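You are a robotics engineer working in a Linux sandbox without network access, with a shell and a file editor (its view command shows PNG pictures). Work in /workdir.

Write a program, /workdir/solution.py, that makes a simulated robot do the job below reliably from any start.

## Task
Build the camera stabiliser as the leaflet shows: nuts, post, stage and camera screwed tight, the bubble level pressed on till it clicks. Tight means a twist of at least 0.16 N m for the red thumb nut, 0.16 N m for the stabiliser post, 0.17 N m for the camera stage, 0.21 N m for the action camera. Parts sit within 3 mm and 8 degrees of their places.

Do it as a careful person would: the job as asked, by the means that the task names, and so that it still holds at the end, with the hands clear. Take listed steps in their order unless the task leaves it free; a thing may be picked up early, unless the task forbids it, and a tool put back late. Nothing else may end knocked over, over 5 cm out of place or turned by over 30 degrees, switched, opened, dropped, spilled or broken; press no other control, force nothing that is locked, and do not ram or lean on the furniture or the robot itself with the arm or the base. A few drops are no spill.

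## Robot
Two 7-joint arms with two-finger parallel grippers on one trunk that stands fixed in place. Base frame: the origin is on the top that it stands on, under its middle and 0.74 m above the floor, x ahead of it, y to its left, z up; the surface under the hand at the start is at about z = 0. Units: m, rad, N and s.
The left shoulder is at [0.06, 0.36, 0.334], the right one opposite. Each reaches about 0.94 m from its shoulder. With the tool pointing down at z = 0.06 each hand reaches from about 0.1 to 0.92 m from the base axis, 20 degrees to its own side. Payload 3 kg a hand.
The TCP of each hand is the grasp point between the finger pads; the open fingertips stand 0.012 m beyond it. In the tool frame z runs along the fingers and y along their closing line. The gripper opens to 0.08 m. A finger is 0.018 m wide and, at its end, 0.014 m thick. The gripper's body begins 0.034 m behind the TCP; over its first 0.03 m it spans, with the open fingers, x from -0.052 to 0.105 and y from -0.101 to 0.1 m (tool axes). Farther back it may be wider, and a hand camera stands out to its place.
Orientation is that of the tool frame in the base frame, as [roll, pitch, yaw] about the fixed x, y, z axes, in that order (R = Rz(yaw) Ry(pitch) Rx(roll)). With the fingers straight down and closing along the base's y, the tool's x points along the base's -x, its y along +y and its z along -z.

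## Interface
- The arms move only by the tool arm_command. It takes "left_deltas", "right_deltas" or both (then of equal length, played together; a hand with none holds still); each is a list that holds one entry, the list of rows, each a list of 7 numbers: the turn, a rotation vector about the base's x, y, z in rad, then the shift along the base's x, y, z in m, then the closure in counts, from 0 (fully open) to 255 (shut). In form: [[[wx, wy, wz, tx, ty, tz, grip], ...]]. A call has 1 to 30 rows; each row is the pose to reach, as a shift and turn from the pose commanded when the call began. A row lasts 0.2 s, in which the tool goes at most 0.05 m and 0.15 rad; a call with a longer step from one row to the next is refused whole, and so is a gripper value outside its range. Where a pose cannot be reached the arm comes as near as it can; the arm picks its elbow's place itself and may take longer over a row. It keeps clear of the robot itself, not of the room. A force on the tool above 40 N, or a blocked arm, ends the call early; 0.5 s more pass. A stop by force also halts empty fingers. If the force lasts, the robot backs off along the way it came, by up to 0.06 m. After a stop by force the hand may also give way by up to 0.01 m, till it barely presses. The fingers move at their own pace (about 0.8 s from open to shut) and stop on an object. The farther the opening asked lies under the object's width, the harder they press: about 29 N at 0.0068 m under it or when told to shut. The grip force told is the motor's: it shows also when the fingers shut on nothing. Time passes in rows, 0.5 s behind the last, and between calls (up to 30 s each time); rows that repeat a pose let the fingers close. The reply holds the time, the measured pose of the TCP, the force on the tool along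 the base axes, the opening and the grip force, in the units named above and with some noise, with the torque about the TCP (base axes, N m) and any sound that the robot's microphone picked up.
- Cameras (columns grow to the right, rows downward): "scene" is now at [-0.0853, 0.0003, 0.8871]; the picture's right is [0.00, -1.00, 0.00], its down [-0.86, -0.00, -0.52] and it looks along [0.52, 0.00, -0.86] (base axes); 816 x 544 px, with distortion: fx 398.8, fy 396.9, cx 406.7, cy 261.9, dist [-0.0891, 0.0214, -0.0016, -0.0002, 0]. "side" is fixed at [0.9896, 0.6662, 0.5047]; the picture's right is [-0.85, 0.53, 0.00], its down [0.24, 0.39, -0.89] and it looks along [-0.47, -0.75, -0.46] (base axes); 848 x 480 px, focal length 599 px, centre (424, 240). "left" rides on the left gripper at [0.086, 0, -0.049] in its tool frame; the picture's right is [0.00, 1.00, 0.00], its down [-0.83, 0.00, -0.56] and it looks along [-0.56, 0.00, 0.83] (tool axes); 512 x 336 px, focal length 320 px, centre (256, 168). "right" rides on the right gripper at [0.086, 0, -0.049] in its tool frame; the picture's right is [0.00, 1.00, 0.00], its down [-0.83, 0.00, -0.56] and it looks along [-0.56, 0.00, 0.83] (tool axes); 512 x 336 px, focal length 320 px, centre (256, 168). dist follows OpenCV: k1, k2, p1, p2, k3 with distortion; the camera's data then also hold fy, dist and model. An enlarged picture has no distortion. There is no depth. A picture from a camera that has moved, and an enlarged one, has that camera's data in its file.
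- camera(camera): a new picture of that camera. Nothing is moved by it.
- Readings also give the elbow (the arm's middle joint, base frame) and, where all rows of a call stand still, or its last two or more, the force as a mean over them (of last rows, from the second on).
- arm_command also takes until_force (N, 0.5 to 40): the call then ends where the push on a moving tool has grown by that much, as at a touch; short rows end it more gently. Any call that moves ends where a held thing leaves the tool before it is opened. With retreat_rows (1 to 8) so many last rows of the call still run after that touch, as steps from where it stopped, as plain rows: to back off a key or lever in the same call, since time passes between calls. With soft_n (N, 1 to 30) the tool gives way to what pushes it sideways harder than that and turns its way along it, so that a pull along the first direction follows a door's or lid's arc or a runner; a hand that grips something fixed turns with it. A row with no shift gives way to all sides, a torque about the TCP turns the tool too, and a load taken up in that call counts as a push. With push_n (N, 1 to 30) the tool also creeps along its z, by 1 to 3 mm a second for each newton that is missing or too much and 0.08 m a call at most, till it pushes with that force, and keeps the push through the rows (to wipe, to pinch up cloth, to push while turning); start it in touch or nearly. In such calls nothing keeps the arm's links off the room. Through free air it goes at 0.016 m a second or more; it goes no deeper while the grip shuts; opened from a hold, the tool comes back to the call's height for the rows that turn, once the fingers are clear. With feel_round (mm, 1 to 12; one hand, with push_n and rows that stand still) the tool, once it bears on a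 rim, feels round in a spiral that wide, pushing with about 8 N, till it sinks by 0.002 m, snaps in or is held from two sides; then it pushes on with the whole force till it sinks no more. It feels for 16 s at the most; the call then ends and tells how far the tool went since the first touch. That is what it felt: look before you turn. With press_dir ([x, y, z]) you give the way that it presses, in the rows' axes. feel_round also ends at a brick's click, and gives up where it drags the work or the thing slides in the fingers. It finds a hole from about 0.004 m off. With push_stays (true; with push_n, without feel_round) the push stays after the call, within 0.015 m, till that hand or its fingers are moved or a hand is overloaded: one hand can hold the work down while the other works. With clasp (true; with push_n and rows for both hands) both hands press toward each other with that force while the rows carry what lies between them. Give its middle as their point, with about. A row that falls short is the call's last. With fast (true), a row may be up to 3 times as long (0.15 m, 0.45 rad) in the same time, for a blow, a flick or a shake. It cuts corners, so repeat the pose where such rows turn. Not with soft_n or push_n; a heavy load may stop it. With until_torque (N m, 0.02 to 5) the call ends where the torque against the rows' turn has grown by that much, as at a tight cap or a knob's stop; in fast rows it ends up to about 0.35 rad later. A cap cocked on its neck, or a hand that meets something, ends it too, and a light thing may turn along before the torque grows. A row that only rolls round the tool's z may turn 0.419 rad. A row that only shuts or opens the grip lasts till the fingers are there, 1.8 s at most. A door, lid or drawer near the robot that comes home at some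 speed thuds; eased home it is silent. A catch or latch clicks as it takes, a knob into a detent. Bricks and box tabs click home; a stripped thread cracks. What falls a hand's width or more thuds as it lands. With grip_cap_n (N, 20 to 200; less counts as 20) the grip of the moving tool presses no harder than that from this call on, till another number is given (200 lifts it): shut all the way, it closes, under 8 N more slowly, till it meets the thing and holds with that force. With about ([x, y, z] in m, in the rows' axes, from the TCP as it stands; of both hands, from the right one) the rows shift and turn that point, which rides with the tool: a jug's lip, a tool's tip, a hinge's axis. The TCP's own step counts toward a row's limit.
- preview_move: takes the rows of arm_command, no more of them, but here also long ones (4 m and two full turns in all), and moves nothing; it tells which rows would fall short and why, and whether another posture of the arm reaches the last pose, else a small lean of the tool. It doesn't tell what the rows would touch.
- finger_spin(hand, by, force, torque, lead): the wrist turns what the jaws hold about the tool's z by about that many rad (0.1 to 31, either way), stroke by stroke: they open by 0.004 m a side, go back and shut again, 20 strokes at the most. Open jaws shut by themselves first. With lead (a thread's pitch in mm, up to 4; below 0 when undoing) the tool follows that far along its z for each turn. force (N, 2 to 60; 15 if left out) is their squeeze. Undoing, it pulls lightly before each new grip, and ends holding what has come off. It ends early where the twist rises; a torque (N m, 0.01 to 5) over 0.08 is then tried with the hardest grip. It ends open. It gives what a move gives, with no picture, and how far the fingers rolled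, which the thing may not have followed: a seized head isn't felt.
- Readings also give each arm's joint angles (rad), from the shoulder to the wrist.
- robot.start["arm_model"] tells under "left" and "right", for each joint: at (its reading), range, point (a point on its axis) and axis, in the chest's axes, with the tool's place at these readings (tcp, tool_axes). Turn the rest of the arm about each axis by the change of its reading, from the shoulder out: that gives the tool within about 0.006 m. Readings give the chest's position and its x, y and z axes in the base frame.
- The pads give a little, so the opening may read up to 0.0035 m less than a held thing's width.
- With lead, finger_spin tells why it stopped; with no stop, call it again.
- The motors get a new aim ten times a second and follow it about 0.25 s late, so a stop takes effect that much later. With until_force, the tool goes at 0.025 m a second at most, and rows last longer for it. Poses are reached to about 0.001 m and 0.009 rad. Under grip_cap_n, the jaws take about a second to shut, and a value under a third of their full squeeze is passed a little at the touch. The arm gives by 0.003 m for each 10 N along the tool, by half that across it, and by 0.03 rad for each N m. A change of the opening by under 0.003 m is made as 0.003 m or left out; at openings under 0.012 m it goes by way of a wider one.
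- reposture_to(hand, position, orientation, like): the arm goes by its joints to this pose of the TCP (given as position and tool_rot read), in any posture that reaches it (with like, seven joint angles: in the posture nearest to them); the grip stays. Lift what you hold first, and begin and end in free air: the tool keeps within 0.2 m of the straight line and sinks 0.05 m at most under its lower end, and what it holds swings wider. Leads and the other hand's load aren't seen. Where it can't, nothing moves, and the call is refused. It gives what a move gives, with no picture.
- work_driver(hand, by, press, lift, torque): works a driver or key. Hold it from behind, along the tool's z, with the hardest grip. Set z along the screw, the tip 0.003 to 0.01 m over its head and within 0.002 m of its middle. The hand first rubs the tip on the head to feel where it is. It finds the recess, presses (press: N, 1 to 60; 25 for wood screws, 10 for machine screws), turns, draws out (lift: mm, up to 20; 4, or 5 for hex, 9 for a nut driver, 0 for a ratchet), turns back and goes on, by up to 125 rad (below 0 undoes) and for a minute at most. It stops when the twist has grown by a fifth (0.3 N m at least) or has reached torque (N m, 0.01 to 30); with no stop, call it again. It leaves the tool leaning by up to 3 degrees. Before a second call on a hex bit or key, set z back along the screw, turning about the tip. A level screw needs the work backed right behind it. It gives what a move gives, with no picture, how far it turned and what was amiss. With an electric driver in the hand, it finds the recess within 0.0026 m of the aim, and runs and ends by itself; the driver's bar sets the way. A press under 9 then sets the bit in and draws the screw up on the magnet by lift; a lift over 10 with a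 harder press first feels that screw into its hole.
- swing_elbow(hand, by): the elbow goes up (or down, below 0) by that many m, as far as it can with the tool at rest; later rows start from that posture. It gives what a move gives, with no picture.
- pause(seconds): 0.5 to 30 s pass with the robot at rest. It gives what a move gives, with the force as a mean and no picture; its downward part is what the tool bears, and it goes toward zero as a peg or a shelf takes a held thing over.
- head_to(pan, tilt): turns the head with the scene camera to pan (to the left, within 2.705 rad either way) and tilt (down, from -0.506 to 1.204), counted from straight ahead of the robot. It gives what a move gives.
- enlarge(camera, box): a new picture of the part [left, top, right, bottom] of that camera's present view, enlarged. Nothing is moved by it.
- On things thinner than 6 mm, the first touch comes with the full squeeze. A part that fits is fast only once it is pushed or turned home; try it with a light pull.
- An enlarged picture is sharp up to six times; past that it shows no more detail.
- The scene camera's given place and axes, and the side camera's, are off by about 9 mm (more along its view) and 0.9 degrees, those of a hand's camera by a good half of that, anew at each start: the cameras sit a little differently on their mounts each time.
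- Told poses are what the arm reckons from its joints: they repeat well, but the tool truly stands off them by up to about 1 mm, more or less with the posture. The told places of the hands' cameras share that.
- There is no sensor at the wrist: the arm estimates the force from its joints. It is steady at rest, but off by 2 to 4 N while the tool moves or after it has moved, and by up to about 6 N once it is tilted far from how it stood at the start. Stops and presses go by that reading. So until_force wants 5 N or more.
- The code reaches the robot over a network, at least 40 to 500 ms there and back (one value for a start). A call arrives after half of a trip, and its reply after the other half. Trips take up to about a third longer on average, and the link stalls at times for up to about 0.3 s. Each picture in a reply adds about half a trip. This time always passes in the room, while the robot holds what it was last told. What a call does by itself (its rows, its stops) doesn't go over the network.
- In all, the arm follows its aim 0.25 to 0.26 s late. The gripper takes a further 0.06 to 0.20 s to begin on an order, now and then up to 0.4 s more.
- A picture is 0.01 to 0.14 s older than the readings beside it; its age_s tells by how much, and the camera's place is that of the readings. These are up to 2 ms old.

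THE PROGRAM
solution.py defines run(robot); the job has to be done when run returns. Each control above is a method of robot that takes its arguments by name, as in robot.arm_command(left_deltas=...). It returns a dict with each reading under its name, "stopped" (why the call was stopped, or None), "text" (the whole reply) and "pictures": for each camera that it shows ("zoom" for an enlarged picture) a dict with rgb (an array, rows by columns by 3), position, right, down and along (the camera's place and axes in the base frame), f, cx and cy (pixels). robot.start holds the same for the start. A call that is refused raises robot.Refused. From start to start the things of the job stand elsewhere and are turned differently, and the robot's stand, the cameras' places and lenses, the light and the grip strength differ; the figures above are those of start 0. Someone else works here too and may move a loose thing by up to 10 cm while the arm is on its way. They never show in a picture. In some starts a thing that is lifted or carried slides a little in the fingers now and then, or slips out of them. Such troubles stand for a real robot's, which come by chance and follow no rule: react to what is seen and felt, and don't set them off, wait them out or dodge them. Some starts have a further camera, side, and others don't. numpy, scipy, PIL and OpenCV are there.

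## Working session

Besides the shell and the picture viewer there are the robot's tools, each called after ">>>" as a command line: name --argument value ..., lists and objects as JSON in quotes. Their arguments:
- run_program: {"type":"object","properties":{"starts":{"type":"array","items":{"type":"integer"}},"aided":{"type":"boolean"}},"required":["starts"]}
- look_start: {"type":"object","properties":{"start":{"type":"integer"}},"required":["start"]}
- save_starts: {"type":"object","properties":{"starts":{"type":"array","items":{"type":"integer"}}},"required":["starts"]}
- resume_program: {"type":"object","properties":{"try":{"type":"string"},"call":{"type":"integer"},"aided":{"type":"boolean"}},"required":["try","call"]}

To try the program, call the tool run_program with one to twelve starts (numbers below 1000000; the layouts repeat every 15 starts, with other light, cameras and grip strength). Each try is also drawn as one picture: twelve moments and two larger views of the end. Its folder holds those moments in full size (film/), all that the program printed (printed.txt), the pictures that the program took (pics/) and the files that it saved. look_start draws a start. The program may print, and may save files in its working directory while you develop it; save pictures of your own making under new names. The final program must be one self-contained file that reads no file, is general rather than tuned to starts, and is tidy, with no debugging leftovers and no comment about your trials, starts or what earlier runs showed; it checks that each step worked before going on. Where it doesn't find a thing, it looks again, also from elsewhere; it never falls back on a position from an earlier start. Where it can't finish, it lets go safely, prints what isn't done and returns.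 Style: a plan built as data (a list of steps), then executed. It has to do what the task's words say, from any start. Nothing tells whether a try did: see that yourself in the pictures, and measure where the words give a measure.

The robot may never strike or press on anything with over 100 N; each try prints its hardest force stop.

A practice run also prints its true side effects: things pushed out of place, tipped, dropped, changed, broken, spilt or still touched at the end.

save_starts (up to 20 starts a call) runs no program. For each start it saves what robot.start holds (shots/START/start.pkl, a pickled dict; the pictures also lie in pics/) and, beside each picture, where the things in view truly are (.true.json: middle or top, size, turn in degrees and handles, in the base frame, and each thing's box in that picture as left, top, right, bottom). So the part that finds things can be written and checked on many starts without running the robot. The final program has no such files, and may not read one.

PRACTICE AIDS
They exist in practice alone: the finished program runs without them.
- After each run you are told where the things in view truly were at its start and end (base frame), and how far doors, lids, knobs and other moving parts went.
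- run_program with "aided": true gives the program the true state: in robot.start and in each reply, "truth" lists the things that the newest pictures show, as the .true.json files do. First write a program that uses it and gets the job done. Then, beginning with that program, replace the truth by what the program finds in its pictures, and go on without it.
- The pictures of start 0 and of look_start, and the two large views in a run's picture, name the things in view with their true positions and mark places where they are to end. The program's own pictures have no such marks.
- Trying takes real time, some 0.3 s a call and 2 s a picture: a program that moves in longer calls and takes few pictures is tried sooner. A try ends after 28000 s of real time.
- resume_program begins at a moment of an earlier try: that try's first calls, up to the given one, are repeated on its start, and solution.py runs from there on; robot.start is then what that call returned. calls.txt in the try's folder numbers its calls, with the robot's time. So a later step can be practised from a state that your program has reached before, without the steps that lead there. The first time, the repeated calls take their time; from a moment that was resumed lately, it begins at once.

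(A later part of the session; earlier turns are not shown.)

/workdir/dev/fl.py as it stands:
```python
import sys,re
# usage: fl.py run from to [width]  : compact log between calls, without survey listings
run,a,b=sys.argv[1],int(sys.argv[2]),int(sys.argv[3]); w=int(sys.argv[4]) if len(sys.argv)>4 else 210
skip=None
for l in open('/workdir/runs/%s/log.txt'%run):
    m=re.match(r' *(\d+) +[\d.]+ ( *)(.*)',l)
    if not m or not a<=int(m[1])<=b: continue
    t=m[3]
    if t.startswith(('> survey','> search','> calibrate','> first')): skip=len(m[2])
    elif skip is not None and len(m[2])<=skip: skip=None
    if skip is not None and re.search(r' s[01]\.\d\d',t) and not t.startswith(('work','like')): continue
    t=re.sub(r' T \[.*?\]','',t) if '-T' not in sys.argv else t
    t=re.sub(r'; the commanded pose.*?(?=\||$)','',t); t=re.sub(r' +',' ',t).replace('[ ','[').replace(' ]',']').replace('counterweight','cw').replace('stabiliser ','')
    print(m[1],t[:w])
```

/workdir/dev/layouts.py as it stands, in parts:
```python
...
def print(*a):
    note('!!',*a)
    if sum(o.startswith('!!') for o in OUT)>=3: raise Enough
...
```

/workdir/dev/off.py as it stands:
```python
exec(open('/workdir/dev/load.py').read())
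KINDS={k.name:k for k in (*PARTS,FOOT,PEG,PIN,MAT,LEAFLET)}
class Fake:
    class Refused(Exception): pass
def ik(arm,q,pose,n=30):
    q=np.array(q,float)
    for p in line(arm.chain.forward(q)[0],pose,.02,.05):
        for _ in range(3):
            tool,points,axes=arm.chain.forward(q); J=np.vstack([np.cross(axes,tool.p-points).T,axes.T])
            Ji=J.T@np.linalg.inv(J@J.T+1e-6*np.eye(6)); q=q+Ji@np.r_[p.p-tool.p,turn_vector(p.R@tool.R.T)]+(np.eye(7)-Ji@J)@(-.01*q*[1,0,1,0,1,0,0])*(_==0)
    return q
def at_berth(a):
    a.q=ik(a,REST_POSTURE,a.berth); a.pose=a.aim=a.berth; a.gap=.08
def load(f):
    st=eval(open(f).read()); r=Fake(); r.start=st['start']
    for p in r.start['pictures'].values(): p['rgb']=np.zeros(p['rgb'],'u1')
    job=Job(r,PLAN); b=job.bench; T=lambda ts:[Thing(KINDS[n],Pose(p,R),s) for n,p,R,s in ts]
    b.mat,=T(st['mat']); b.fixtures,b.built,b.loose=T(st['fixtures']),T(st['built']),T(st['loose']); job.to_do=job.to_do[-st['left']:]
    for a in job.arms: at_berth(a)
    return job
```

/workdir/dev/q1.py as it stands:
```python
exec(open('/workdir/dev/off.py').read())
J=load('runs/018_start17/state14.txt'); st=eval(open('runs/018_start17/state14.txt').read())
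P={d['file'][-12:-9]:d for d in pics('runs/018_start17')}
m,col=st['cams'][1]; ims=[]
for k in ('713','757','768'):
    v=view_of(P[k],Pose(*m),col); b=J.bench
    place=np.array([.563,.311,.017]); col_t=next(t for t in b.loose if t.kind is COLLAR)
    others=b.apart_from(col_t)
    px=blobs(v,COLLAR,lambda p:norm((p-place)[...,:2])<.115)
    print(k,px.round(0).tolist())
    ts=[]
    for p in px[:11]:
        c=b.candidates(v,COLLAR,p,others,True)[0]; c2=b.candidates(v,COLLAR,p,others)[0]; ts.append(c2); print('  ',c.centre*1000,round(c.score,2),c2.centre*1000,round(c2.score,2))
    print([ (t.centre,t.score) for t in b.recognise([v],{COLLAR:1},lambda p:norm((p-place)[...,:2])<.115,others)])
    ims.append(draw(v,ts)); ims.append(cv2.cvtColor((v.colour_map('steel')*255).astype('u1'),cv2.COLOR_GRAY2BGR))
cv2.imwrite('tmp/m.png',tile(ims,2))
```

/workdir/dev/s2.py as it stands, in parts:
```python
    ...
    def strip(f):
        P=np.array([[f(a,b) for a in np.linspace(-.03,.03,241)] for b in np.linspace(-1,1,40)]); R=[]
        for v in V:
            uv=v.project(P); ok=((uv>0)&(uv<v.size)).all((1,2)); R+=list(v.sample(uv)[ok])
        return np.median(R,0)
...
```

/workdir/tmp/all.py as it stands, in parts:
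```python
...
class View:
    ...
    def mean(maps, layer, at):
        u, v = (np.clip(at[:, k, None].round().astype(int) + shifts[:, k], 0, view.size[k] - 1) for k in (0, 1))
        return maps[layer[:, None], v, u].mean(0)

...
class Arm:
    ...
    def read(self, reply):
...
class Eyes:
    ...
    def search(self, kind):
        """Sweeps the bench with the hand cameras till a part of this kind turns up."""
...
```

```bash
cd /workdir; python dev/fl.py 032_start124 468 625 170 | sed 's/stops so far: [0-9]*, the hardest at [0-9]* N//' | grep -v "work 0\|likeness" | awk 'NR<60 || /twist|felt|height|STEP|>/' | cut -c1-170 | head -130
```

```text
469 . l n1 g255 p [496.5 2.3 238.5] yaw 47.2 tilt 1.0 F [0.0, 0.6, -1.8] gap 6.6 gf 44 el 0.63 q 
470 tip [495.4 0.1 35.5] home [496.7 1.5 182.5] yaw -132.8 tilt 178.9 load [4.7 1.3 158.5] yaw -150.2 tilt 178.9 foot [495.3 0.2 12.] yaw 89.8 tilt 0.0
471 . l n5 g255 p [497.9 1. 203.4] yaw 47.2 tilt 1.1 F [-0.8, -0.5, 12.2] gap 6.6 gf 44 el 0.62 q 
472 . l n4 g255 p [497. 2.2 203.2] yaw 47.2 tilt 1.0 F [-2.0, -0.4, 11.7] gap 6.6 gf 43 el 0.62 q 
473 . l n3 g255 _force=8 p [496.9 2.3 203.2] yaw 47.2 tilt 1.1 F [0.6, -0.3, 1.9] gap 6.6 gf 44 el 0.62 q  | stopped in row 2: F was asked
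473 > thread_bites left 
474 . l n7 g255 push_n=8 p [495.9 1.5 198.] yaw -4.6 tilt 1.1 F [-0.6, 0.3, 1.6] gap 6.6 gf 44 el 0.62 q 
475 . l n4 g255 p [496.1 1.4 203.6] yaw -4.4 tilt 1.0 F [-1.7, 0.6, -0.2] gap 6.6 gf 44 el 0.62 q 
476 . l n3 g255 p [495.9 1.3 199.] yaw -4.4 tilt 1.1 F [-1.2, 0.2, 0.4] gap 6.6 gf 44 el 0.62 q 
477 . l n9 g255 p [493.5 2.8 198.9] yaw 64.0 tilt 1.1 F [-1.4, -0.9, -1.4] gap 6.6 gf 44 el 0.62 q [0.4 0.2 0.3 2.2 -0.1 0.8 1.9] 
477 bites False
478 . l n3 g255 push_n=8 _round=4 p [495.8 0.8 196.4] yaw 64.2 tilt 1.1 F [0.9, 0.4, 0.9] gap 6.6 gf 44 el 0.62 q the left tool went since the first touch: [0.0008, -0.00
479 . l n3 g255 _force=8 p [495.9 0.8 196.4] yaw 64.2 tilt 1.1 F [0.5, -0.2, 1.0] gap 6.6 gf 44 el 0.62 q  | stopped in row 3: F was asked
479 > thread_bites left 
480 . l n7 g255 push_n=8 p [496.7 0. 196.3] yaw 12.6 tilt 0.9 F [-5.2, 7.1, 5.8] gap 6.6 gf 45 el 0.62 q 
481 . l n4 g255 p [496.4 -0.1 196.3] yaw 12.5 tilt 0.8 F [-3.2, 4.4, -5.2] gap 6.6 gf 44 el 0.62 q 
482 . l n3 g255 p [496.4 -0.2 196.3] yaw 12.5 tilt 0.9 F [-3.7, 5.9, 3.1] gap 6.6 gf 44 el 0.62 q 
482 bites True
482 > turn_tight left 
483 . l n30 g255 torque=0.4 p [492.6 -0.4 195.6] yaw 137.9 tilt 0.9 F [-0.5, 0.1, 5.1] gap 6.6 gf 44 el 0.60 q [-0.3 0.5 1.1 2.1 -0.5 0.9 -2.8] stops so far: 1, the harde
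484 . l n2 g255 torque=0.4 p [493.3 -0.1 195.6] yaw 122.1 tilt 1.1 F [1.1, -2.2, 4.1] gap 6.6 gf 44 el 0.60 q 
485 . l n2 g255 p [493.2 0. 195.6] yaw 119.3 tilt 0.8 F [1.0, -2.9, 1.5] gap 6.6 gf 44 el 0.59 q 
486 . l n1 g195 p [492.1 1. 193.4] yaw 119.3 tilt 1.3 F [-0.7, -0.4, 1.2] gap 18.6 gf 0 el 0.60 q 
486 twist 0.05 turned 52
487 . l n1 g195 p [494.3 0.3 193.4] yaw 119.3 tilt 0.2 F [-0.5, -0.1, 1.1] gap 18.6 gf 0 el 0.59 q 
488 . l n13 g195 p [494.8 0.5 194.2] yaw 47.7 tilt 0.2 F [-1.9, 0.6, -0.4] gap 18.6 gf 0 el 0.62 q [0.4 0.2 0.3 2.1 -0.1 0.8 1.6] 
489 . l n1 g255 p [495. -0.1 195.8] yaw 47.5 tilt 0.2 F [-0.6, 0.0, 2.7] gap 6.4 gf 44 el 0.62 q 
490 . l n13 g255 torque=0.4 p [494.3 -0.2 194.9] yaw 124.4 tilt 0.1 F [-3.3, 3.9, 6.7] gap 6.4 gf 44 el 0.60 q [-0.4 0.5 1.1 2.1 -0.6 0.9 -3.] stops so far: 1, the hardes
491 . l n2 g255 p [494.4 -0.2 194.9] yaw 121.4 tilt 0.1 F [-2.4, 3.6, 6.3] gap 6.4 gf 44 el 0.60 q 
492 . l n1 g195 p [494.4 -0.1 194.9] yaw 121.4 tilt 0.1 F [-1.8, 1.6, 0.7] gap 18.3 gf 0 el 0.60 q 
492 twist 0.00 turned 305
493 . l n1 g195 p [494.2 -0.2 192.8] yaw 121.4 tilt 0.1 F [-1.4, 2.3, 0.4] gap 18.3 gf 0 el 0.59 q 
494 . l n13 g195 p [494.2 -0.5 192.6] yaw 48.5 tilt 0.0 F [-1.6, 1.0, 0.5] gap 18.3 gf 0 el 0.62 q [0.4 0.2 0.3 2.2 -0.1 0.8 1.6] 
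495 . l n1 g255 p [494.7 -0.6 195.] yaw 47.9 tilt 0.2 F [-1.6, 1.2, 5.3] gap 6.6 gf 44 el 0.62 q 
496 . l n13 g255 torque=0.4 p [494.6 -0.6 194.] yaw 124.4 tilt 0.1 F [-3.3, 0.5, 4.9] gap 6.6 gf 44 el 0.60 q [-0.3 0.5 1.1 2.1 -0.6 0.9 -3.] stops so far: 1, the hardest
497 . l n2 g255 p [494.4 -0.7 194.] yaw 121.6 tilt 0.0 F [-3.0, -0.1, 5.3] gap 6.6 gf 45 el 0.60 q 
498 . l n1 g195 p [494.4 -0.6 193.9] yaw 121.6 tilt 0.0 F [-2.6, -0.8, 0.2] gap 18.6 gf 0 el 0.60 q 
498 twist 0.01 turned 591
499 . l n1 g195 p [494.4 -0.6 193.9] yaw 121.6 tilt 0.0 F [-2.7, -0.8, 0.2] gap 18.6 gf 0 el 0.60 q 
500 . l n13 g195 p [493.6 -0.3 191.8] yaw 48.9 tilt 0.3 F [-1.6, 0.9, 1.3] gap 18.6 gf 0 el 0.62 q [0.4 0.2 0.3 2.1 -0.1 0.8 1.6] 
501 . l n1 g255 p [494.4 -0.4 193.9] yaw 48.3 tilt 0.1 F [-1.4, 0.0, 3.7] gap 6.4 gf 44 el 0.62 q 
502 . l n13 g255 torque=0.4 p [494.3 -0.6 192.8] yaw 124.5 tilt 0.1 F [-2.1, 0.4, 6.9] gap 6.4 gf 44 el 0.60 q [-0.3 0.5 1.1 2.1 -0.6 0.9 -3.] stops so far: 1, the hardes
503 . l n2 g255 p [494.2 -0.5 192.8] yaw 121.5 tilt 0.1 F [-0.7, -0.4, 6.3] gap 6.4 gf 44 el 0.60 q 
504 . l n1 g195 p [494.3 -0.4 192.8] yaw 121.5 tilt 0.1 F [-1.1, -0.4, 1.3] gap 18.5 gf 0 el 0.60 q 
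504 twist 0.02 turned 877
505 . l n1 g195 p [494.3 -0.4 192.8] yaw 121.4 tilt 0.1 F [-1.0, -0.4, 1.3] gap 18.5 gf 0 el 0.60 q 
506 . l n13 g195 p [494.4 -0.6 190.7] yaw 49.0 tilt 0.1 F [0.2, -0.1, -0.5] gap 18.5 gf 0 el 0.62 q [0.4 0.2 0.3 2.2 -0.1 0.8 1.6] 
507 . l n1 g255 p [494.6 -0.6 193.1] yaw 48.4 tilt 0.1 F [-1.7, 0.1, 3.8] gap 6.6 gf 44 el 0.62 q 
508 . l n9 g255 torque=0.4 p [494.7 -0.2 192.1] yaw -156.1 tilt 0.3 F [-0.1, -0.3, 6.4] gap 6.6 gf 44 el 0.61 q [-0.1 0.3 0.8 2.1 -0.3 0.8 -1.8] stops so far: 1, the hard
509 . l n9 g255 torque=0.22 p [494.5 -0.6 191.9] yaw 146.9 tilt 0.1 F [-0.3, 1.7, 3.6] gap 6.6 gf 44 el 0.60 q [-0.3 0.4 1. 2.1 -0.5 0.8 -2.7] stops so far: 1, the hardes
510 . l n2 g255 p [494.4 -0.5 191.9] yaw 144.2 tilt 0.2 F [-0.5, 0.6, 2.9] gap 6.6 gf 44 el 0.60 q 
511 . l n1 g195 p [494.5 -0.4 191.8] yaw 144.2 tilt 0.2 F [-2.0, 0.7, -2.0] gap 18.6 gf 0 el 0.60 q 
511 twist 0.08 turned 1164
512 . l n1 g195 p [494.5 -0.5 191.9] yaw 144.2 tilt 0.2 F [-2.0, 0.6, -2.1] gap 18.6 gf 0 el 0.60 q 
513 . l n12 g195 p [493.7 -0.4 189.6] yaw 51.3 tilt 0.1 F [-1.1, -0.9, 0.8] gap 18.6 gf 0 el 0.62 q [0.4 0.2 0.3 2.2 -0.1 0.8 1.7] 
514 . l n1 g255 p [494.3 -0.4 192.1] yaw 50.7 tilt 0.1 F [-3.6, -0.4, 5.2] gap 6.2 gf 43 el 0.62 q 
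515 . l n2 g255 torque=0.22 p [494.2 -0.8 192.1] yaw 42.4 tilt 0.1 F [-3.4, 1.7, 5.8] gap 6.4 gf 44 el 0.62 q 
516 . l n2 g255 p [494. -0.6 192.] yaw 39.5 tilt 0.1 F [-1.0, -0.3, 5.0] gap 6.4 gf 44 el 0.62 q 
517 . l n1 g195 p [494.2 -0.6 189.8] yaw 39.5 tilt 0.1 F [-0.2, 0.0, 1.8] gap 18.5 gf 0 el 0.62 q 
517 twist 0.10 turned 1428
521 twist 0.07 turned 1439
526 twist 0.05 turned 1442
531 twist 0.04 turned 1462
536 twist 0.07 turned 1500
541 twist 0.04 turned 1525
546 twist 0.05 turned 1550
553 twist 0.05 turned 1678
559 twist 0.08 turned 1932
565 twist 0.10 turned 1972
569 twist 0.08 turned 2206
575 twist 0.11 turned 2209
579 twist 0.11 turned 2218
583 twist 0.07 turned 2221
589 twist 0.06 turned 2224
589 felt False
591 > sight left post
593 height -0.0 True post [494.5 -0.4 24.] yaw 90.2 tilt 0.0 s0.41 | err [-0.5 -0.4 -0.5] true yaw 129.0 tilt 0 foot foot [494.6 -0.3 12.] yaw 90.2 tilt 0.0 s0.00 | err [
593 > take_hold left post
593 > grip left post 
598 > turn_tight left 
601 twist 0.16 turned 2502
606 twist 0.16 turned 2505
610 twist 0.15 turned 2507
614 twist 0.26 turned 2511
618 twist 0.23 turned 2513
618 felt True
620 > sight left post
622 height 0.0 True post [494. -0.4 24.] yaw 90.2 tilt 0.0 s0.54 | err [-1. -0.4 -0.5] true yaw 119.0 tilt 0 foot foot [494. -0.4 12.] yaw 90.2 tilt 0.0 s0.00 | err [-1. 
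622 === STEP 12 put on the bearing ring wall 2585
622 > fetch bearing ring 
622 > examine left bearing ring
```

```bash
cd /workdir; cat > tmp/gaps.py <<'EOF'
import re,glob
# events in which the opening changed while a part was held
for f in sorted(glob.glob('/workdir/runs/0[23][0-9]_start*/log.txt')):
    if int(f.split('/')[3][:3])<26: continue
    last={}; step=''
    for l in open(f):
        if '=== STEP' in l: step=l.split('STEP')[1].split('wall')[0].strip()
        m=re.match(r'\s*(\d+)\s+[\d.]+\s+\. ([lr]) +n(\d+) g(\d+).*?p \[([^\]]*)\].*gap ([\d.-]+) gf (\d+)',l)
        if not m: continue
        n,s,rows,g,p,gap,gf=m.groups(); gap=float(gap)
        if g!='255': last.pop(s,None); continue
        if s in last and 4<gap<last[s]-2.5: print(f.split('/')[3],n,step,last[s],'->',gap,'gf',gf,p); last[s]=gap
        elif s in last and gap>last[s]+2.5: print(f.split('/')[3],n,step,last[s],'UP',gap,'gf',gf,p); last[s]=gap
        last.setdefault(s,gap)
EOF
python tmp/gaps.py
```

```text
028_start69 75 3 put on a large counterweight 45.5 -> 10.1 gf 0 382.5  47.8  88.4
028_start69 615 17 screw on the camera 60.1 -> 39.2 gf 0 504.5 257.   90.3
028_start71 94 4 put on a large counterweight 43.4 -> 5.6 gf 0  357.4 -225.    79.8
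028_start72 69 2 put on a large counterweight 45.2 -> 30.0 gf 0 586.  -62.8  45.1
028_start74 88 3 put on a large counterweight 45.2 -> 4.2 gf 0  563.4 -313.    50.1
028_start75 52 2 put on a large counterweight 45.2 -> 5.5 gf 0  411.7 -161.    80. 
028_start75 143 5 put on a large counterweight 44.7 -> 6.2 gf 0  571.8 -391.4   33.9
028_start78 93 4 put on a large counterweight 45.2 -> 34.5 gf 0  640.4 -276.3   46. 
029_start84 68 2 put on a large counterweight 44.4 -> 6.3 gf 0 441.  119.4  80.3
029_start84 148 5 put on a large counterweight 45.1 -> 16.8 gf 0  551.9 -212.2   63. 
029_start86 73 3 put on a large counterweight 45.4 -> 4.1 gf 0 475.2 -75.  115.2
031_start106 55 2 put on a large counterweight 45.2 -> 39.9 gf 0  629.8 -294.9   45.1
031_start110 620 16 screw on the stage 47.2 -> 42.6 gf 0 466.2 201.   84.4
031_start112 50 2 put on a large counterweight 45.5 -> 24.6 gf 0  575.5 -142.9   81.1
031_start112 121 4 put on a large counterweight 44.0 -> 18.8 gf 0  388.7 -231.6   74.2
031_start113 78 3 put on a large counterweight 43.7 -> 7.0 gf 0  552.9 -276.2   38.5
031_start116 90 4 put on a large counterweight 43.3 -> 22.4 gf 0  359.1 -224.9   46.3
031_start116 142 5 put on a large counterweight 45.2 -> 20.1 gf 0 494.9 -71.1 126.2
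032_start124 130 5 put on a large counterweight 45.2 -> 30.0 gf 0  289.1 -277.1   71.9
032_start124 453 11 screw on the post 13.9 -> 6.4 gf 44 409.1 200.1 214.2
032_start127 549 16 screw on the stage 46.7 -> 31.5 gf 0 385.7 -59.4  49.6
032_start127 567 16 screw on the stage 47.4 -> 17.7 gf 0 397.3 -44.6 135.3
032_start127 617 16 screw on the stage 47.8 -> 29.7 gf 0 385.7 -62.9  83.3
032_start127 684 17 screw on the camera 60.0 -> 32.0 gf 0 564.4 288.8  93. 
032_start128 113 4 put on a large counterweight 45.6 -> 11.5 gf 0  484.5 -191.3  105.6
032_start132 93 4 put on a large counterweight 45.6 -> 35.5 gf 0  521.  -288.3   65.4
```

```bash
cd /workdir; n=$(grep -n "not between" runs/032_start125/log.txt | head -1 | cut -d: -f1); sed -n "$((n-14)),$((n+1))p" runs/032_start125/log.txt | cut -c1-210; sed -n "$((n+1)),$((n+45))p" runs/032_start125/log.txt | grep "large counter" | cut -c1-170 | head; echo; for r in runs/032_start*; do echo $r $(grep -E "height " $r/log.txt | awk '{printf "%s ", $4}'); done; for r in runs/032_start*; do echo $r $(grep -B1 -E "felt (True|False)" $r/log.txt | grep twist | awk '{printf "%s ", $4}') $(grep -c "heard: snap\|heard: click" $r/log.txt) $(grep -o "heard: [a-z ]*" $r/log.txt | sort | uniq -c | tr '\n' ' '); done
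```

```text
  104  205.8   work 0.37 [494.    1.6  12. ] yaw 89.4 tilt 0.0
  104  205.8   height -0.6 True large counterweight [494.2  73.6  33.4] yaw 90.0 tilt 0.0 s0.55 | err [-0.8  1.6 -0.6] true yaw -63.0 tilt 0 foot stabiliser foot [494.    1.5  12. ] yaw 90.0 tilt 0.0 s0.00 | er
  104  205.8  === STEP 5 put on a large counterweight wall 440
  104  205.8  > fetch large counterweight 
  104  205.8   > examine right large counterweight
  105  209.6    . r  n9 g0 p [ 594.5 -225.   136.6] yaw -0.3 tilt 0.4 F [0.6, 1.7, -0.5] T [-0.19, 0.13, 0.14] gap 80.0 gf 0 el 0.61 q [ 0.4  0.3 -0.1  2.2  0.1  0.6  0.2] 
  107  213.7    . r  n13 g0 p [ 623.1 -217.2  104.1] yaw -90.2 tilt 0.1 F [1.1, 0.3, 1.1] T [-0.02, 0.23, 0.05] gap 80.0 gf 0 el 0.58 q [ 0.6  0.5 -0.4  2.1  0.3  0.6  1.6] 
  108  213.7    large counterweight [ 623.9 -224.2   12. ] yaw -177.9 tilt 0.0 s0.64 | err [-0.1  0.8  0. ] true yaw -132.0 tilt 0
  108  213.7   > grip right large counterweight  
  109  216.6    . r  n2 g63 p [ 623.5 -224.    80.1] yaw -88.2 tilt 0.5 F [1.3, 0.7, -0.3] T [-0.04, 0.13, 0.06] gap 60.0 gf 0 el 0.57 q  
  110  216.6    likeness grip 0.37 large counterweight [ 623.4 -223.7   11.8] yaw -177.9 tilt 0.0 s0.64 | err [-0.6  1.3 -0.2] true yaw -132.0 tilt 0
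  111  218.1    . r  n1 g63 p [ 623.3 -223.3   69.9] yaw -88.2 tilt 0.5 F [0.7, -0.4, 1.3] T [0.05, 0.09, 0.09] gap 60.0 gf 0 el 0.56 q  
  112  220.7    . r  n5 g63 _force=8 p [ 623.  -224.2   24.8] yaw -88.3 tilt 0.5 F [0.4, -0.8, 0.4] T [0.04, 0.09, 0.14] gap 60.0 gf 0 el 0.54 q  
  113  222.3    . r  n1 g255 p [ 623.  -223.9   24.9] yaw -87.9 tilt 0.5 F [-1.1, -1.6, 0.5] T [0.12, -0.11, 0.09] gap 0.0 gf 19 el 0.54 q  
  113  222.3    FAILED the large counterweight is not between the fingers
  113  222.3   FAILED the large counterweight is not between the fingers
  113  222.3   FAILED the large counterweight is not between the fingers
  119  230.7   large counterweight [494.   73.5  24. ] yaw 90.0 tilt 0.0 s0.54 | err [-1.   1.5 -0. ] true yaw -24.0 tilt 0
  119  230.7   large counterweight [494.  -70.5  24. ] yaw 90.0 tilt 0.0 s0.50 | err [-1.   1.5 -0. ] true yaw 68.0 tilt 0
  119  230.7   large counterweight [494.   73.5  34. ] yaw 90.0 tilt 0.0 s0.55 | err [-1.   1.5 -0. ] true yaw -63.0 tilt 0
  119  230.7   large counterweight [ 606.1 -131.9   12. ] yaw -0.8 tilt 0.0 s0.51 | err [0.1 0.1 0. ] true yaw -128.0 tilt 0
  119  230.7  === STEP 5 put on a large counterweight wall 481
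  119  230.7  > fetch large counterweight 
  119  230.7   > examine right large counterweight
  123  243.2    large counterweight [ 605.7 -130.8   12. ] yaw 0.2 tilt 0.0 s0.48 | err [-0.3  1.2  0. ] true yaw -128.0 tilt 0
  123  243.2   > grip right large counterweight  

runs/032_start120 -0.4 -0.4 -0.3 -0.3 -0.7 -0.8 -0.2 -0.1 -0.3 -0.5 -0.6 -0.3 0.6 -0.1 0.0 0.0 -0.3 -0.4
runs/032_start121 -1.4 -1.9 -1.3 -1.7 -0.5 0.1 0.3 0.1 0.2 -0.0 0.5 0.5 0.1 1.1 0.7 1.0 2.1 0.7 -1.0 -0.4
runs/032_start122 -0.8 -0.7 -1.3 -1.5 -0.5 0.1 0.5 0.3 -0.4 -0.6 0.4 0.3 0.3 0.6 0.5 0.7 0.5 -1.5 -0.8
runs/032_start123 -0.6 -0.7 -1.2 -1.1 -0.4 -0.7 0.3 -0.4 -0.2 -0.6 -0.5 -0.6 1.2 0.2 0.4 0.3 -1.5 -0.1
runs/032_start124 -1.2 -1.2 -2.0 0.1 0.1 -0.7 0.6 0.4 -0.0 0.0 -0.4 -0.2 -0.2 0.1 0.5 0.0 0.6 0.5 -0.9 -1.2
runs/032_start125 -0.7 -0.8 -0.6 -0.2 -0.2 -0.7 -1.0 -0.4 -0.0 0.2 0.3 0.1 -0.9 -1.1 0.7 -0.1 0.6 0.2 -1.2 -1.0
runs/032_start126 -1.4 -0.8 -0.5 -0.2 0.7 -0.4 0.4 0.3 0.0 -0.2 -0.1 -0.1 -0.0 0.8 0.0 0.3 0.2 -0.8 -0.4
runs/032_start127 -0.6 -0.6 -0.1 -0.5 -0.5 -0.1 0.1 0.0 0.2 -0.4 0.7 0.6 0.4 1.5 0.6 1.0 0.6 -1.3 -0.3
runs/032_start128 -0.5 -0.9 -0.7 -0.3 -0.9 -0.2 0.2 -0.6 -0.4 -0.4 -0.3 -0.2 -0.1 0.3 -0.1 0.4 -0.0 -1.0 -0.7
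runs/032_start132 -1.1 -1.1 -0.1 -0.8 -1.0 -0.2 -0.4 -0.1 -0.1 -0.5 -1.0 -0.8 -0.3 0.9 0.1 0.5 0.4 -1.1 -1.2
runs/032_start133 -0.6 -0.4 0.5 -1.2 -1.7 -0.5 -0.2 -0.8 0.1 0.7 0.5 0.4 0.3 1.4 0.7 1.0 0.6 -1.1
runs/032_start134 -0.7 -0.7 0.4 -0.3 0.7 0.4 -0.2 -0.0 -0.3 -0.5 -0.1 -0.2 -0.1 0.9 0.1 0.5 0.2 -1.2
runs/032_start120 0.30 0.26 0.22 0.27 0.29 1 1 heard: snap
runs/032_start121 0.21 0.19 0.24 0.21 0.27 1 1 heard: snap
runs/032_start122 0.29 0.23 0.23 0.29 0.26 1 1 heard: snap
runs/032_start123 0.37 0.29 0.26 0.31 0.28 1 1 heard: snap
runs/032_start124 0.21 0.49 0.06 0.23 0.21 0.29 1 1 heard: snap
runs/032_start125 0.18 0.25 0.18 0.22 0.23 1 1 heard: snap
runs/032_start126 0.26 0.22 0.21 0.23 0.30 1 1 heard: snap
runs/032_start127 0.29 0.23 0.23 0.27 0.28 1 1 heard: snap
runs/032_start128 0.31 0.23 0.26 0.30 0.23 1 1 heard: snap
runs/032_start132 0.33 0.29 0.24 0.26 0.30 1 1 heard: snap
runs/032_start133 0.18 0.30 0.18 0.28 0.27 1 1 heard: snap
runs/032_start134 0.24 0.29 0.27 0.22 0.27 1 1 heard: snap
```

```bash
cd /workdir; cat > tmp/tw.py <<'EOF'
import re,glob,sys
for f in sorted(glob.glob('/workdir/runs/%s_start*/log.txt'%sys.argv[1])):
    out=[];seq=[];step=''
    for l in open(f):
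        if '=== STEP' in l: step=l.split('STEP')[1].split('wall')[0].split()[-1]
        m=re.search(r'twist ([\d.]+) turned (-?\d+)',l)
        if m: seq.append(float(m[1]))
        if ' felt ' in l and seq:
            k=len(seq)
            while k and seq[k-1]>0.085: k-=1
            out.append(step[:4]+':'+','.join('%d'%round(100*s) for s in seq[k:])); seq=[]
    print(f.split('/')[3][4:],*out)
EOF
python tmp/tw.py 032; python tmp/tw.py 031; n=$(grep -n "felt True" runs/032_start125/log.txt | head -1 | cut -d: -f1); sed -n "$((n-22)),$((n))p" runs/032_start125/log.txt | cut -c1-190
```

```text
start120 nut:27,30 nut:22,26 post:15,16,22,22 stag:34,27 came:24,24,26,29
start121 nut:12,18,21 nut:13,18,14,15,13,19,19 post:17,24 stag:20,21 came:13,24,26,27
start122 nut:19,29 nut:26,23 post:26,23 stag:15,26,29 came:23,27,30,26
start123 nut:53,37 nut:26,29 post:9,18,26 stag:29,31 came:25,27,41,28,28
start124 nut:14,20,21 nut:44,49 post: post:16,16,15,26,23 stag:22,21 came:24,28,27,29
start125 nut:14,17,18 nut:9,10,13,20,25 post:12,13,21,18 stag:18,22 came:13,25,24,21,32,23
start126 nut:17,13,34,26 nut:13,16,26,22 post:10,19,21 stag:12,21,23 came:17,16,27,30
start127 nut:21,29 nut:14,13,20,23 post:14,24,23 stag:26,27 came:34,27,26,28
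start128 nut:15,13,9,24,31 nut:37,23 post:16,16,26,26 stag:27,30 came:33,32,29,23
start132 nut:17,33 nut:20,29 post:12,19,24 stag:17,22,26 came:25,26,28,30
start133 nut:28,18 nut:16,15,13,13,21,30 post:17,18 stag:31,28 came:14,18,27,22,24,28,27
start134 nut:16,18,24 nut:9,15,15,16,29 post:20,27 stag:12,18,22 came:22,22,25,28,27
start106 nut:17,14,17,18 nut:18,19 post:14,14,17,18 stag:25,25 came:27,23,25,28
start107 nut:33,30 nut:10,13,19,17 post:24,48 stag:10,25,26 came:24,16,25,33,23,24
start108 nut:14,18,16,19,23 nut:22,24 post:18,23 stag:18,24 came:23,27,27,29
start109 nut:18,21 nut:15,22,24 post:11,16,18,17 stag:30,25 came:19,18,31,31
start110 nut:30,24 nut:14,13,21,19 post:23,15,23,11,14,14,11 stag:18,24 came:23,24,22,28
start111 nut:17,18 nut:25,20 post:16,24,17 stag:35,18 came:24,22,29,25
start112 nut:17,21 nut:23,24 post:20,16,24,27 stag:12,22,25 came:26,27,28,28
start113 nut:16,16,17,20 nut:11,13,16,10,19,25 post:20,25 stag:9,15,23,24 came:26,29,28,16,37,24
start114 nut:12,17,24 nut:15,25,13,20,17 post:13,11,10,21,23 stag:11,21,26 came:26,25,30,26
start115 nut:18,20 nut:15,32,33 post:21,22 stag:20,26 came:15,24,29,32
start116 nut:30,28 nut:15,21,20 post:27,17 stag:22,19 came:23,22,29,28
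start119 nut:18,18 nut:18,30 post:15,23,19 stag:19,20 came:21,23,23,29
  261  477.6   . r  n1 g255 p [494.9  75.8  71.8] yaw -130.3 tilt 0.4 F [-0.6, 2.4, 0.2] T [0.06, 0.15, 0.08] gap 26.7 gf 26 el 0.54 q  
  262  479.2   . r  n4 g255 torque=0.4 p [495.3  75.6  70.7] yaw 141.9 tilt 0.3 F [2.3, 4.8, -1.3] T [-0.13, 0.3, 0.08] gap 26.2 gf 26 el 0.55 q  
  263  481.8   . r  n9 g255 torque=0.3 p [495.6  74.6  70.2] yaw 84.6 tilt 0.2 F [2.6, 1.6, 1.1] T [0.04, 0.13, 0.21] gap 26.2 gf 26 el 0.55 q [ 0.8  0.6 -0.   2.   0.   0.6 -0.7] 
  264  483.8   . r  n2 g255 p [495.3  74.6  70.2] yaw 82.0 tilt 0.4 F [1.5, 1.4, -3.3] T [-0.03, 0.12, 0.13] gap 26.2 gf 26 el 0.55 q  
  265  485.8   . r  n1 g131 p [495.4  74.8  71.1] yaw 81.7 tilt 0.2 F [1.2, -0.8, 0.2] T [0.21, 0.21, 0.15] gap 39.1 gf 0 el 0.55 q  
  265  485.8   twist 0.02 turned 2163
  266  486.8   . r  n1 g131 p [495.5  74.8  71.4] yaw 81.7 tilt 0.3 F [1.1, -0.9, 0.2] T [0.21, 0.2, 0.15] gap 39.1 gf 0 el 0.55 q  
  267  488.2   . r  n1 g255 p [495.3  74.9  71.3] yaw 81.7 tilt 0.2 F [0.4, -1.2, 0.0] T [0.2, 0.23, 0.15] gap 26.2 gf 26 el 0.55 q  
  268  489.4   . r  n2 g255 torque=0.3 p [495.4  74.8  71.2] yaw 73.3 tilt 0.3 F [0.9, 1.3, -0.9] T [-0.08, 0.25, 0.17] gap 26.2 gf 26 el 0.55 q  
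  269  490.6   . r  n2 g255 p [495.5  74.7  71.2] yaw 70.5 tilt 0.4 F [1.9, -1.4, 0.0] T [0.12, 0.27, 0.27] gap 26.2 gf 26 el 0.55 q  
  270  491.8   . r  n1 g131 p [495.5  74.8  71.1] yaw 70.5 tilt 0.4 F [1.8, -0.7, -0.3] T [0.1, 0.24, 0.13] gap 39.1 gf 0 el 0.55 q  
  270  491.8   twist 0.14 turned 2311
  271  492.8   . r  n1 g131 p [495.5  74.7  71.1] yaw 70.5 tilt 0.4 F [1.8, -0.7, -0.3] T [0.12, 0.25, 0.13] gap 39.1 gf 0 el 0.55 q  
  272  494.0   . r  n1 g255 p [495.5  74.8  71.1] yaw 70.5 tilt 0.4 F [1.8, -0.7, -0.3] T [0.11, 0.25, 0.11] gap 26.2 gf 26 el 0.55 q  
  273  495.2   . r  n2 g255 p [495.6  74.7  71.1] yaw 67.7 tilt 0.4 F [2.1, -0.2, -0.9] T [0.1, 0.33, 0.17] gap 26.2 gf 26 el 0.55 q  
  274  496.8   . r  n1 g131 p [495.5  74.7  71. ] yaw 67.6 tilt 0.4 F [1.8, -0.1, -1.3] T [0.08, 0.29, 0.0] gap 39.1 gf 0 el 0.55 q  
  274  496.8   twist 0.17 turned 2322
  275  497.8   . r  n1 g131 p [495.6  74.7  71.1] yaw 67.6 tilt 0.4 F [1.8, -0.2, -1.3] T [0.08, 0.28, 0.0] gap 39.1 gf 0 el 0.55 q  
  276  499.4   . r  n1 g255 p [495.6  74.7  71. ] yaw 67.6 tilt 0.4 F [1.7, -0.1, -1.2] T [0.07, 0.28, 0.0] gap 26.2 gf 26 el 0.55 q  
  277  500.5   . r  n2 g255 p [495.6  74.7  71. ] yaw 64.8 tilt 0.4 F [1.7, -0.1, -0.1] T [0.21, 0.24, 0.14] gap 26.2 gf 26 el 0.55 q  
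  278  501.8   . r  n1 g131 p [495.6  74.6  70.9] yaw 64.8 tilt 0.4 F [2.1, -0.4, -0.1] T [0.15, 0.26, -0.04] gap 39.1 gf 0 el 0.55 q  
  278  501.8   twist 0.18 turned 2325
  278  501.8   felt True
```

```bash
cd /workdir; cat > tmp/fy.py <<'EOF'
import re,glob,sys
for f in sorted(glob.glob('/workdir/runs/%s_start*/log.txt'%sys.argv[1])):
    out=[];step='';last=90;gf=0
    for l in open(f):
        if '=== STEP' in l: step=l.split('STEP')[1].split('wall')[0].split()[-1]
        m=re.search(r'gap 2[67]\.\d gf (\d+)',l)
        if m and step=='nut': gf=m[1]
        m=re.search(r'height .* foot stabiliser foot .* yaw ([\d.]+) tilt 0.0 s',l)
        if m and step in('nut','post','stage','camera'):
            out.append('%s:%.1f'%(step[:4],float(m[1])-last)); last=float(m[1])
    print(f.split('/')[3][4:],'gf',gf,*out)
EOF
python tmp/fy.py 032; python tmp/fy.py 031;  n=$(grep -n "felt True" runs/031_start110/log.txt | sed -n 3p | cut -d: -f1); sed -n "$((n-42)),$((n))p" runs/031_start110/log.txt | cut -c1-170
```

```text
start120 gf 29 nut:-0.4 nut:0.3 post:-7.2 stag:-1.1 came:-0.2
start121 gf 30 nut:0.5 nut:-0.5 post:-2.3 stag:-0.1 came:-0.4
start122 gf 43 nut:0.1 nut:-0.6 post:-1.9 stag:-0.2 came:-0.3
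start123 gf 28 nut:-0.1 nut:-0.5 post:-0.2 stag:0.0 came:-0.2
start124 gf 44 nut:0.3 nut:-0.9 post:0.8 post:0.0 stag:-1.9 came:-0.9
start125 gf 26 nut:-1.7 nut:0.3 post:-1.6 stag:-1.4 came:-0.3
start126 gf 43 nut:-0.1 nut:-0.4 post:-5.7 stag:-0.6 came:-1.3
start127 gf 40 nut:-0.5 nut:-0.1 post:0.1 stag:-0.1 came:-0.2
start128 gf 31 nut:0.0 nut:-0.9 post:-11.8 stag:-0.3 came:-0.7
start132 gf 30 nut:-0.1 nut:0.4 post:-2.8 stag:-0.2 came:-0.1
start133 gf 30 nut:-0.1 nut:0.5 post:-3.0 stag:-1.5 came:-0.4
start134 gf 28 nut:-0.4 nut:-0.3 post:-1.0 stag:-6.2 came:0.0
start106 gf 42 nut:0.0 nut:-0.3 post:-3.5 stag:0.0 came:0.0
start107 gf 41 nut:0.1 nut:-0.3 post:-1.5 stag:-0.4 came:-1.3
start108 gf 30 nut:0.6 nut:-0.8 post:0.0 stag:-0.2 came:-0.3
start109 gf 25 nut:0.5 nut:-0.8 post:-2.0 stag:-1.1 came:-0.5
start110 gf 23 nut:0.1 nut:0.1 post:-3.0 stag:-0.1 came:-0.2
start111 gf 32 nut:-0.4 nut:0.0 post:-3.1 stag:-1.1 came:-0.3
start112 gf 35 nut:0.6 nut:-0.2 post:-0.6 stag:-0.2 came:-0.3
start113 gf 28 nut:-0.5 nut:0.0 post:-4.2 stag:-0.5 came:-0.3
start114 gf 28 nut:-0.6 nut:-0.3 post:-2.3 stag:-0.1 came:-0.1
start115 gf 36 nut:-0.1 nut:0.1 post:-8.7 stag:-0.4 came:-0.3
start116 gf 30 nut:-0.1 nut:0.0 post:-1.1 stag:-0.2 came:-0.2
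start119 gf 29 nut:0.5 nut:-0.2 post:-7.6 stag:-1.3 came:-0.6
  477  795.0   twist 0.14 turned 1492
  478  795.8   . l  n1 g172 p [497.2   0.  169.3] yaw -45.2 tilt 0.1 F [0.2, 0.6, 0.0] T [-0.09, 0.07, 0.01] gap 25.7 gf 0 el 0.61 q  
  479  796.8   . l  n1 g255 p [497.2   0.  169.3] yaw -45.2 tilt 0.1 F [0.4, 0.6, 0.0] T [-0.08, 0.07, -0.01] gap 13.9 gf 23 el 0.61 q  
  480  797.8   . l  n2 g255 p [497.2   0.1 169.3] yaw -47.7 tilt 0.1 F [0.0, -0.5, 0.1] T [-0.01, 0.03, 0.11] gap 13.9 gf 23 el 0.61 q  
  481  798.8   . l  n1 g172 p [497.2   0.1 169.3] yaw -48.2 tilt 0.1 F [0.1, -0.3, -0.1] T [0.0, 0.03, 0.04] gap 25.7 gf 0 el 0.61 q  
  481  798.8   twist 0.07 turned 1495
  482  799.6   . l  n1 g172 p [497.2   0.  169.3] yaw -48.3 tilt 0.1 F [0.1, -0.2, -0.2] T [-0.02, 0.04, 0.05] gap 25.7 gf 0 el 0.61 q  
  483  800.6   . l  n1 g255 p [497.2   0.  169.3] yaw -48.3 tilt 0.1 F [-0.1, -0.3, -0.2] T [0.0, 0.02, 0.05] gap 13.9 gf 22 el 0.61 q  
  484  805.0   . l  n11 g255 torque=0.22 p [497.    0.2 169.4] yaw -119.7 tilt 0.2 F [0.9, 0.6, -0.3] T [-0.1, 0.19, 0.16] gap 13.9 gf 23 el 0.60 q [-0.1  0.4  0.8  2.1 -
  485  806.0   . l  n2 g255 p [496.9   0.2 169.4] yaw -122.4 tilt 0.2 F [0.5, 0.1, -0.1] T [-0.13, 0.17, 0.22] gap 13.9 gf 23 el 0.61 q  
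  486  807.0   . l  n1 g172 p [497.    0.2 169.4] yaw -123.0 tilt 0.2 F [0.9, 0.4, -0.1] T [-0.16, 0.17, -0.01] gap 25.7 gf 0 el 0.60 q  
  486  807.0   twist 0.23 turned 1498
  487  807.7   . l  n1 g172 p [497.    0.1 169.4] yaw -123.0 tilt 0.2 F [0.8, 0.5, -0.1] T [-0.16, 0.16, -0.01] gap 25.7 gf 0 el 0.60 q  
  488  808.9   . l  n1 g255 p [497.    0.2 169.4] yaw -123.0 tilt 0.2 F [0.8, 0.5, 0.0] T [-0.16, 0.14, 0.01] gap 13.9 gf 23 el 0.60 q  
  489  809.9   . l  n2 g255 p [497.1   0.4 169.4] yaw -125.5 tilt 0.2 F [0.3, 0.3, -0.3] T [-0.11, 0.12, 0.17] gap 13.9 gf 23 el 0.60 q  
  490  811.1   . l  n1 g172 p [497.3  -0.5 169.5] yaw -126.0 tilt 0.2 F [0.4, 0.3, 0.1] T [-0.07, 0.12, 0.02] gap 26.1 gf 0 el 0.60 q  
  490  811.1   twist 0.15 turned 1572
  491  811.9   . l  n1 g172 p [496.5   1.2 170.4] yaw -126.0 tilt 0.2 F [0.0, 0.6, 0.1] T [-0.1, 0.05, -0.01] gap 26.1 gf 0 el 0.60 q  
  492  812.9   . l  n1 g255 p [496.9   1.1 170.3] yaw -126.0 tilt 0.2 F [1.6, -0.5, 0.2] T [-0.09, 0.06, 0.0] gap 13.9 gf 23 el 0.60 q  
  493  814.0   . l  n2 g255 p [496.5   1.  170.4] yaw -128.3 tilt 0.2 F [3.0, -0.1, -1.3] T [-0.05, 0.02, 0.13] gap 13.9 gf 23 el 0.60 q  
  494  815.0   . l  n1 g172 p [496.3   1.  170.4] yaw -128.8 tilt 0.3 F [0.2, 0.5, -0.9] T [-0.07, 0.05, -0.1] gap 26.1 gf 0 el 0.60 q  
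  494  815.0   twist 0.23 turned 1575
  495  815.8   . l  n1 g172 p [496.4   1.  170.4] yaw -128.8 tilt 0.3 F [0.1, 0.4, -0.8] T [-0.06, 0.04, -0.09] gap 26.1 gf 0 el 0.60 q  
  496  816.8   . l  n1 g255 p [496.8   0.8 170.4] yaw -128.8 tilt 0.2 F [2.0, -0.6, -1.3] T [-0.05, 0.02, -0.08] gap 13.9 gf 23 el 0.60 q  
  497  817.8   . l  n2 g255 p [497.    1.  170.4] yaw -131.1 tilt 0.1 F [1.3, -0.6, -0.8] T [-0.07, 0.01, 0.08] gap 13.9 gf 22 el 0.60 q  
  498  818.8   . l  n1 g172 p [496.    1.  170.4] yaw -131.6 tilt 0.1 F [0.5, 0.2, -1.1] T [0.0, 0.06, -0.03] gap 26.1 gf 0 el 0.60 q  
  498  818.8   twist 0.11 turned 1578
  499  819.6   . l  n1 g172 p [496.    1.  170.4] yaw -131.6 tilt 0.1 F [0.4, 0.1, -1.1] T [0.01, 0.05, -0.06] gap 26.1 gf 0 el 0.60 q  
  500  820.6   . l  n1 g255 p [496.4   0.8 170.4] yaw -131.6 tilt 0.2 F [2.1, -0.3, -1.0] T [-0.07, 0.03, -0.06] gap 13.9 gf 23 el 0.60 q  
  501  821.6   . l  n2 g255 p [496.8   1.  170.4] yaw -134.0 tilt 0.2 F [1.8, 0.0, -0.4] T [-0.12, 0.02, 0.08] gap 13.9 gf 23 el 0.60 q  
  502  822.6   . l  n1 g172 p [496.8   1.1 170.3] yaw -134.5 tilt 0.2 F [0.0, 0.5, 0.2] T [-0.05, 0.0, -0.06] gap 25.7 gf 0 el 0.60 q  
  502  822.6   twist 0.14 turned 1581
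  503  823.4   . l  n1 g172 p [496.8   1.  170.3] yaw -134.5 tilt 0.2 F [0.0, 0.4, 0.1] T [-0.04, 0.01, -0.05] gap 25.7 gf 0 el 0.60 q  
  504  824.4   . l  n1 g255 p [496.8   1.  170.3] yaw -134.5 tilt 0.2 F [0.4, 0.2, 0.2] T [-0.07, 0.0, -0.04] gap 13.9 gf 23 el 0.60 q  
  505  825.4   . l  n2 g255 p [496.6   1.  170.3] yaw -137.1 tilt 0.2 F [2.5, -2.2, -0.7] T [-0.01, 0.08, 0.07] gap 13.9 gf 24 el 0.60 q  
  506  826.4   . l  n1 g172 p [496.6   1.  170.3] yaw -137.1 tilt 0.2 F [1.1, 0.3, -0.6] T [-0.03, 0.09, -0.07] gap 25.7 gf 0 el 0.60 q  
  506  826.4   twist 0.14 turned 1584
  507  827.1   . l  n1 g172 p [496.6   1.  170.3] yaw -137.1 tilt 0.2 F [1.2, 0.3, -0.6] T [-0.05, 0.1, -0.06] gap 25.7 gf 0 el 0.60 q  
  508  828.3   . l  n1 g255 p [496.7   0.9 170.3] yaw -137.1 tilt 0.2 F [1.5, 0.1, -0.5] T [-0.04, 0.07, -0.08] gap 13.9 gf 23 el 0.60 q  
  509  829.3   . l  n2 g255 p [496.5   1.1 170.4] yaw -139.8 tilt 0.1 F [2.2, 0.6, -0.1] T [-0.02, -0.16, 0.04] gap 13.9 gf 23 el 0.60 q  
  510  830.3   . l  n1 g172 p [496.3   1.  170.3] yaw -139.9 tilt 0.1 F [0.0, 0.8, 0.0] T [-0.01, -0.03, -0.07] gap 25.7 gf 0 el 0.60 q  
  510  830.3   twist 0.11 turned 1586
  510  830.3   felt True
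```

```bash
cd /workdir; cat > tmp/tn.py <<'EOF'
import re,glob,sys,numpy as np,collections
LEN={'nut':6.41*360,'post':3.96*360,'stage':2.96*360,'camera':2.96*360}
free=collections.defaultdict(list); end=collections.defaultdict(list); rest=[]
for f in sorted(glob.glob('/workdir/runs/03[012]_start*/log.txt')):
    T=[];step='';prev=None
    for l in open(f):
        if '=== STEP' in l: step=l.split('STEP')[1].split('wall')[0].split()[-1]; seq=[]
        m=re.search(r' T \[([^\]]*)\]',l)
        if m and ' . ' in l: T.append(float(m[1].split(',')[2]))
        m=re.search(r'twist ([\d.]+) turned (-?\d+)',l)
        if m:
            d=T[-2]-T[-1]
            if int(m[2])<LEN[step]-420: free[step].append(d)
            seq.append(d)
        if ' felt True' in l and step in LEN: end[step].append(seq[-2:])
for k,v in free.items(): print(k,len(v),'free mean %.3f sd %.3f'%(np.mean(v),np.std(v)),np.percentile(v,[1,10,50,90,99]).round(2))
for k,v in end.items():
    v=np.array([x for x in v if len(x)==2]); print(k,len(v),'mean of last two:',np.sort(v.mean(1)).round(3)[:24],'diff sd %.3f mean %.3f'%(np.std(v[:,1]-v[:,0]),np.mean(v[:,1]-v[:,0])))
EOF
python tmp/tn.py
```

```text
nut 565 free mean 0.015 sd 0.041 [-0.09 -0.01  0.01  0.05  0.14]
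post 154 free mean -0.002 sd 0.059 [-0.17 -0.06  0.    0.05  0.15]
stage 113 free mean 0.021 sd 0.048 [-0.11 -0.03  0.02  0.07  0.16]
camera 177 free mean 0.036 sd 0.054 [-0.13 -0.02  0.04  0.09  0.18]
nut 72 mean of last two: [0.17  0.175 0.175 0.175 0.18  0.18  0.18  0.18  0.185 0.185 0.185 0.19
 0.19  0.19  0.19  0.195 0.195 0.195 0.195 0.2   0.2   0.205 0.205 0.205] diff sd 0.065 mean 0.010
post 36 mean of last two: [0.125 0.175 0.175 0.175 0.175 0.18  0.195 0.2   0.2   0.2   0.205 0.205
 0.205 0.205 0.205 0.21  0.215 0.215 0.22  0.22  0.22  0.22  0.22  0.22 ] diff sd 0.062 mean 0.015
stage 36 mean of last two: [0.195 0.2   0.2   0.205 0.205 0.205 0.21  0.21  0.21  0.215 0.215 0.215
 0.22  0.22  0.225 0.225 0.225 0.23  0.235 0.235 0.235 0.24  0.245 0.25 ] diff sd 0.043 mean 0.009
camera 36 mean of last two: [0.235 0.24  0.25  0.255 0.26  0.26  0.26  0.26  0.265 0.265 0.265 0.27
 0.27  0.27  0.27  0.27  0.275 0.275 0.275 0.275 0.28  0.28  0.28  0.28 ] diff sd 0.042 mean -0.000
```

```bash
cd /workdir; grep -rhoi "heard: [a-z ,]*" runs/*/log.txt runs/*/printed.txt 2>/dev/null | sort | uniq -c; grep -rli "crack" runs/*/log.txt runs/*/printed.txt runs/*/calls.txt 2>/dev/null | head; cat > tmp/tc.py <<'EOF'
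import re,glob,sys,numpy as np
import collections
P=collections.defaultdict(list); hi=[]
for f in sorted(glob.glob('/workdir/runs/0[23][0-9]_start*/log.txt')):
    if int(f.split('/')[3][:3])<27: continue
    step='';seq=[];lines=open(f).read().split('\n')
    for i,l in enumerate(lines):
        if '=== STEP' in l: step=l.split('STEP')[1].split('wall')[0].split()[-1]; seq=[]
        m=re.search(r'twist ([\d.]+) turned (-?\d+)',l)
        if m and step=='nut':
            seq.append((int(m[2]),float(m[1])))
            if float(m[1])>.4: hi.append(float(m[1]))
        if ' felt True' in l and step=='nut':
            k=len(seq)
            while k and seq[k-1][1]>.085: k-=1
            s=[t for _,t in seq[k:]]
            for j in range(len(s)-1): P[j].append((s[j],s[j+1]))
print(sorted(hi))
for j,v in sorted(P.items()): v=np.array(v); print(j,len(v),v.mean(0).round(3),'gain %.3f'%(v[:,1]-v[:,0]).mean())
EOF
python tmp/tc.py; ls runs | head -40 | tr '\n' ' '; ls dev/e*.py; grep -l "until_torque" dev/e*.py dev/x*.py dev/t1.py dev/q1.py 2>/dev/null
```

```text
      2 heard: pop
     35 heard: snap
     46 heard: snap 
      2 heard: thud 
      1 heard: thud, thud
[0.41, 0.43, 0.44, 0.49, 0.5, 0.53]
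0 117 [0.193 0.216] gain 0.023
1 55 [0.169 0.19 ] gain 0.021
2 36 [0.172 0.188] gain 0.016
3 21 [0.172 0.211] gain 0.040
4 11 [0.185 0.215] gain 0.031
5 5 [0.182 0.192] gain 0.010
002_start2 003_start0 004_start0 005_start0 006_start10 007_start10 008_start10 008_start12 009_start10 010_start10 011_start10 012_start10 013_start15 013_start16 013_start17 013_start18 013_start19 013_start20 013_start21 013_start22 013_start23 013_start24 013_start25 013_start26 014_start15 014_start16 015_start15 016_start15 016_start17 016_start25 017_start16 017_start18 017_start19 017_start20 018_start15 018_start17 018_start25 018_start28 019_start17 020_start15 dev/e1.py
dev/e2.py
dev/e3.py
dev/e4.py
dev/e5.py
dev/e6.py
dev/e7.py
dev/e8.py
dev/ed.py
dev/e5.py
dev/e6.py
dev/e7.py
dev/x2.py
```

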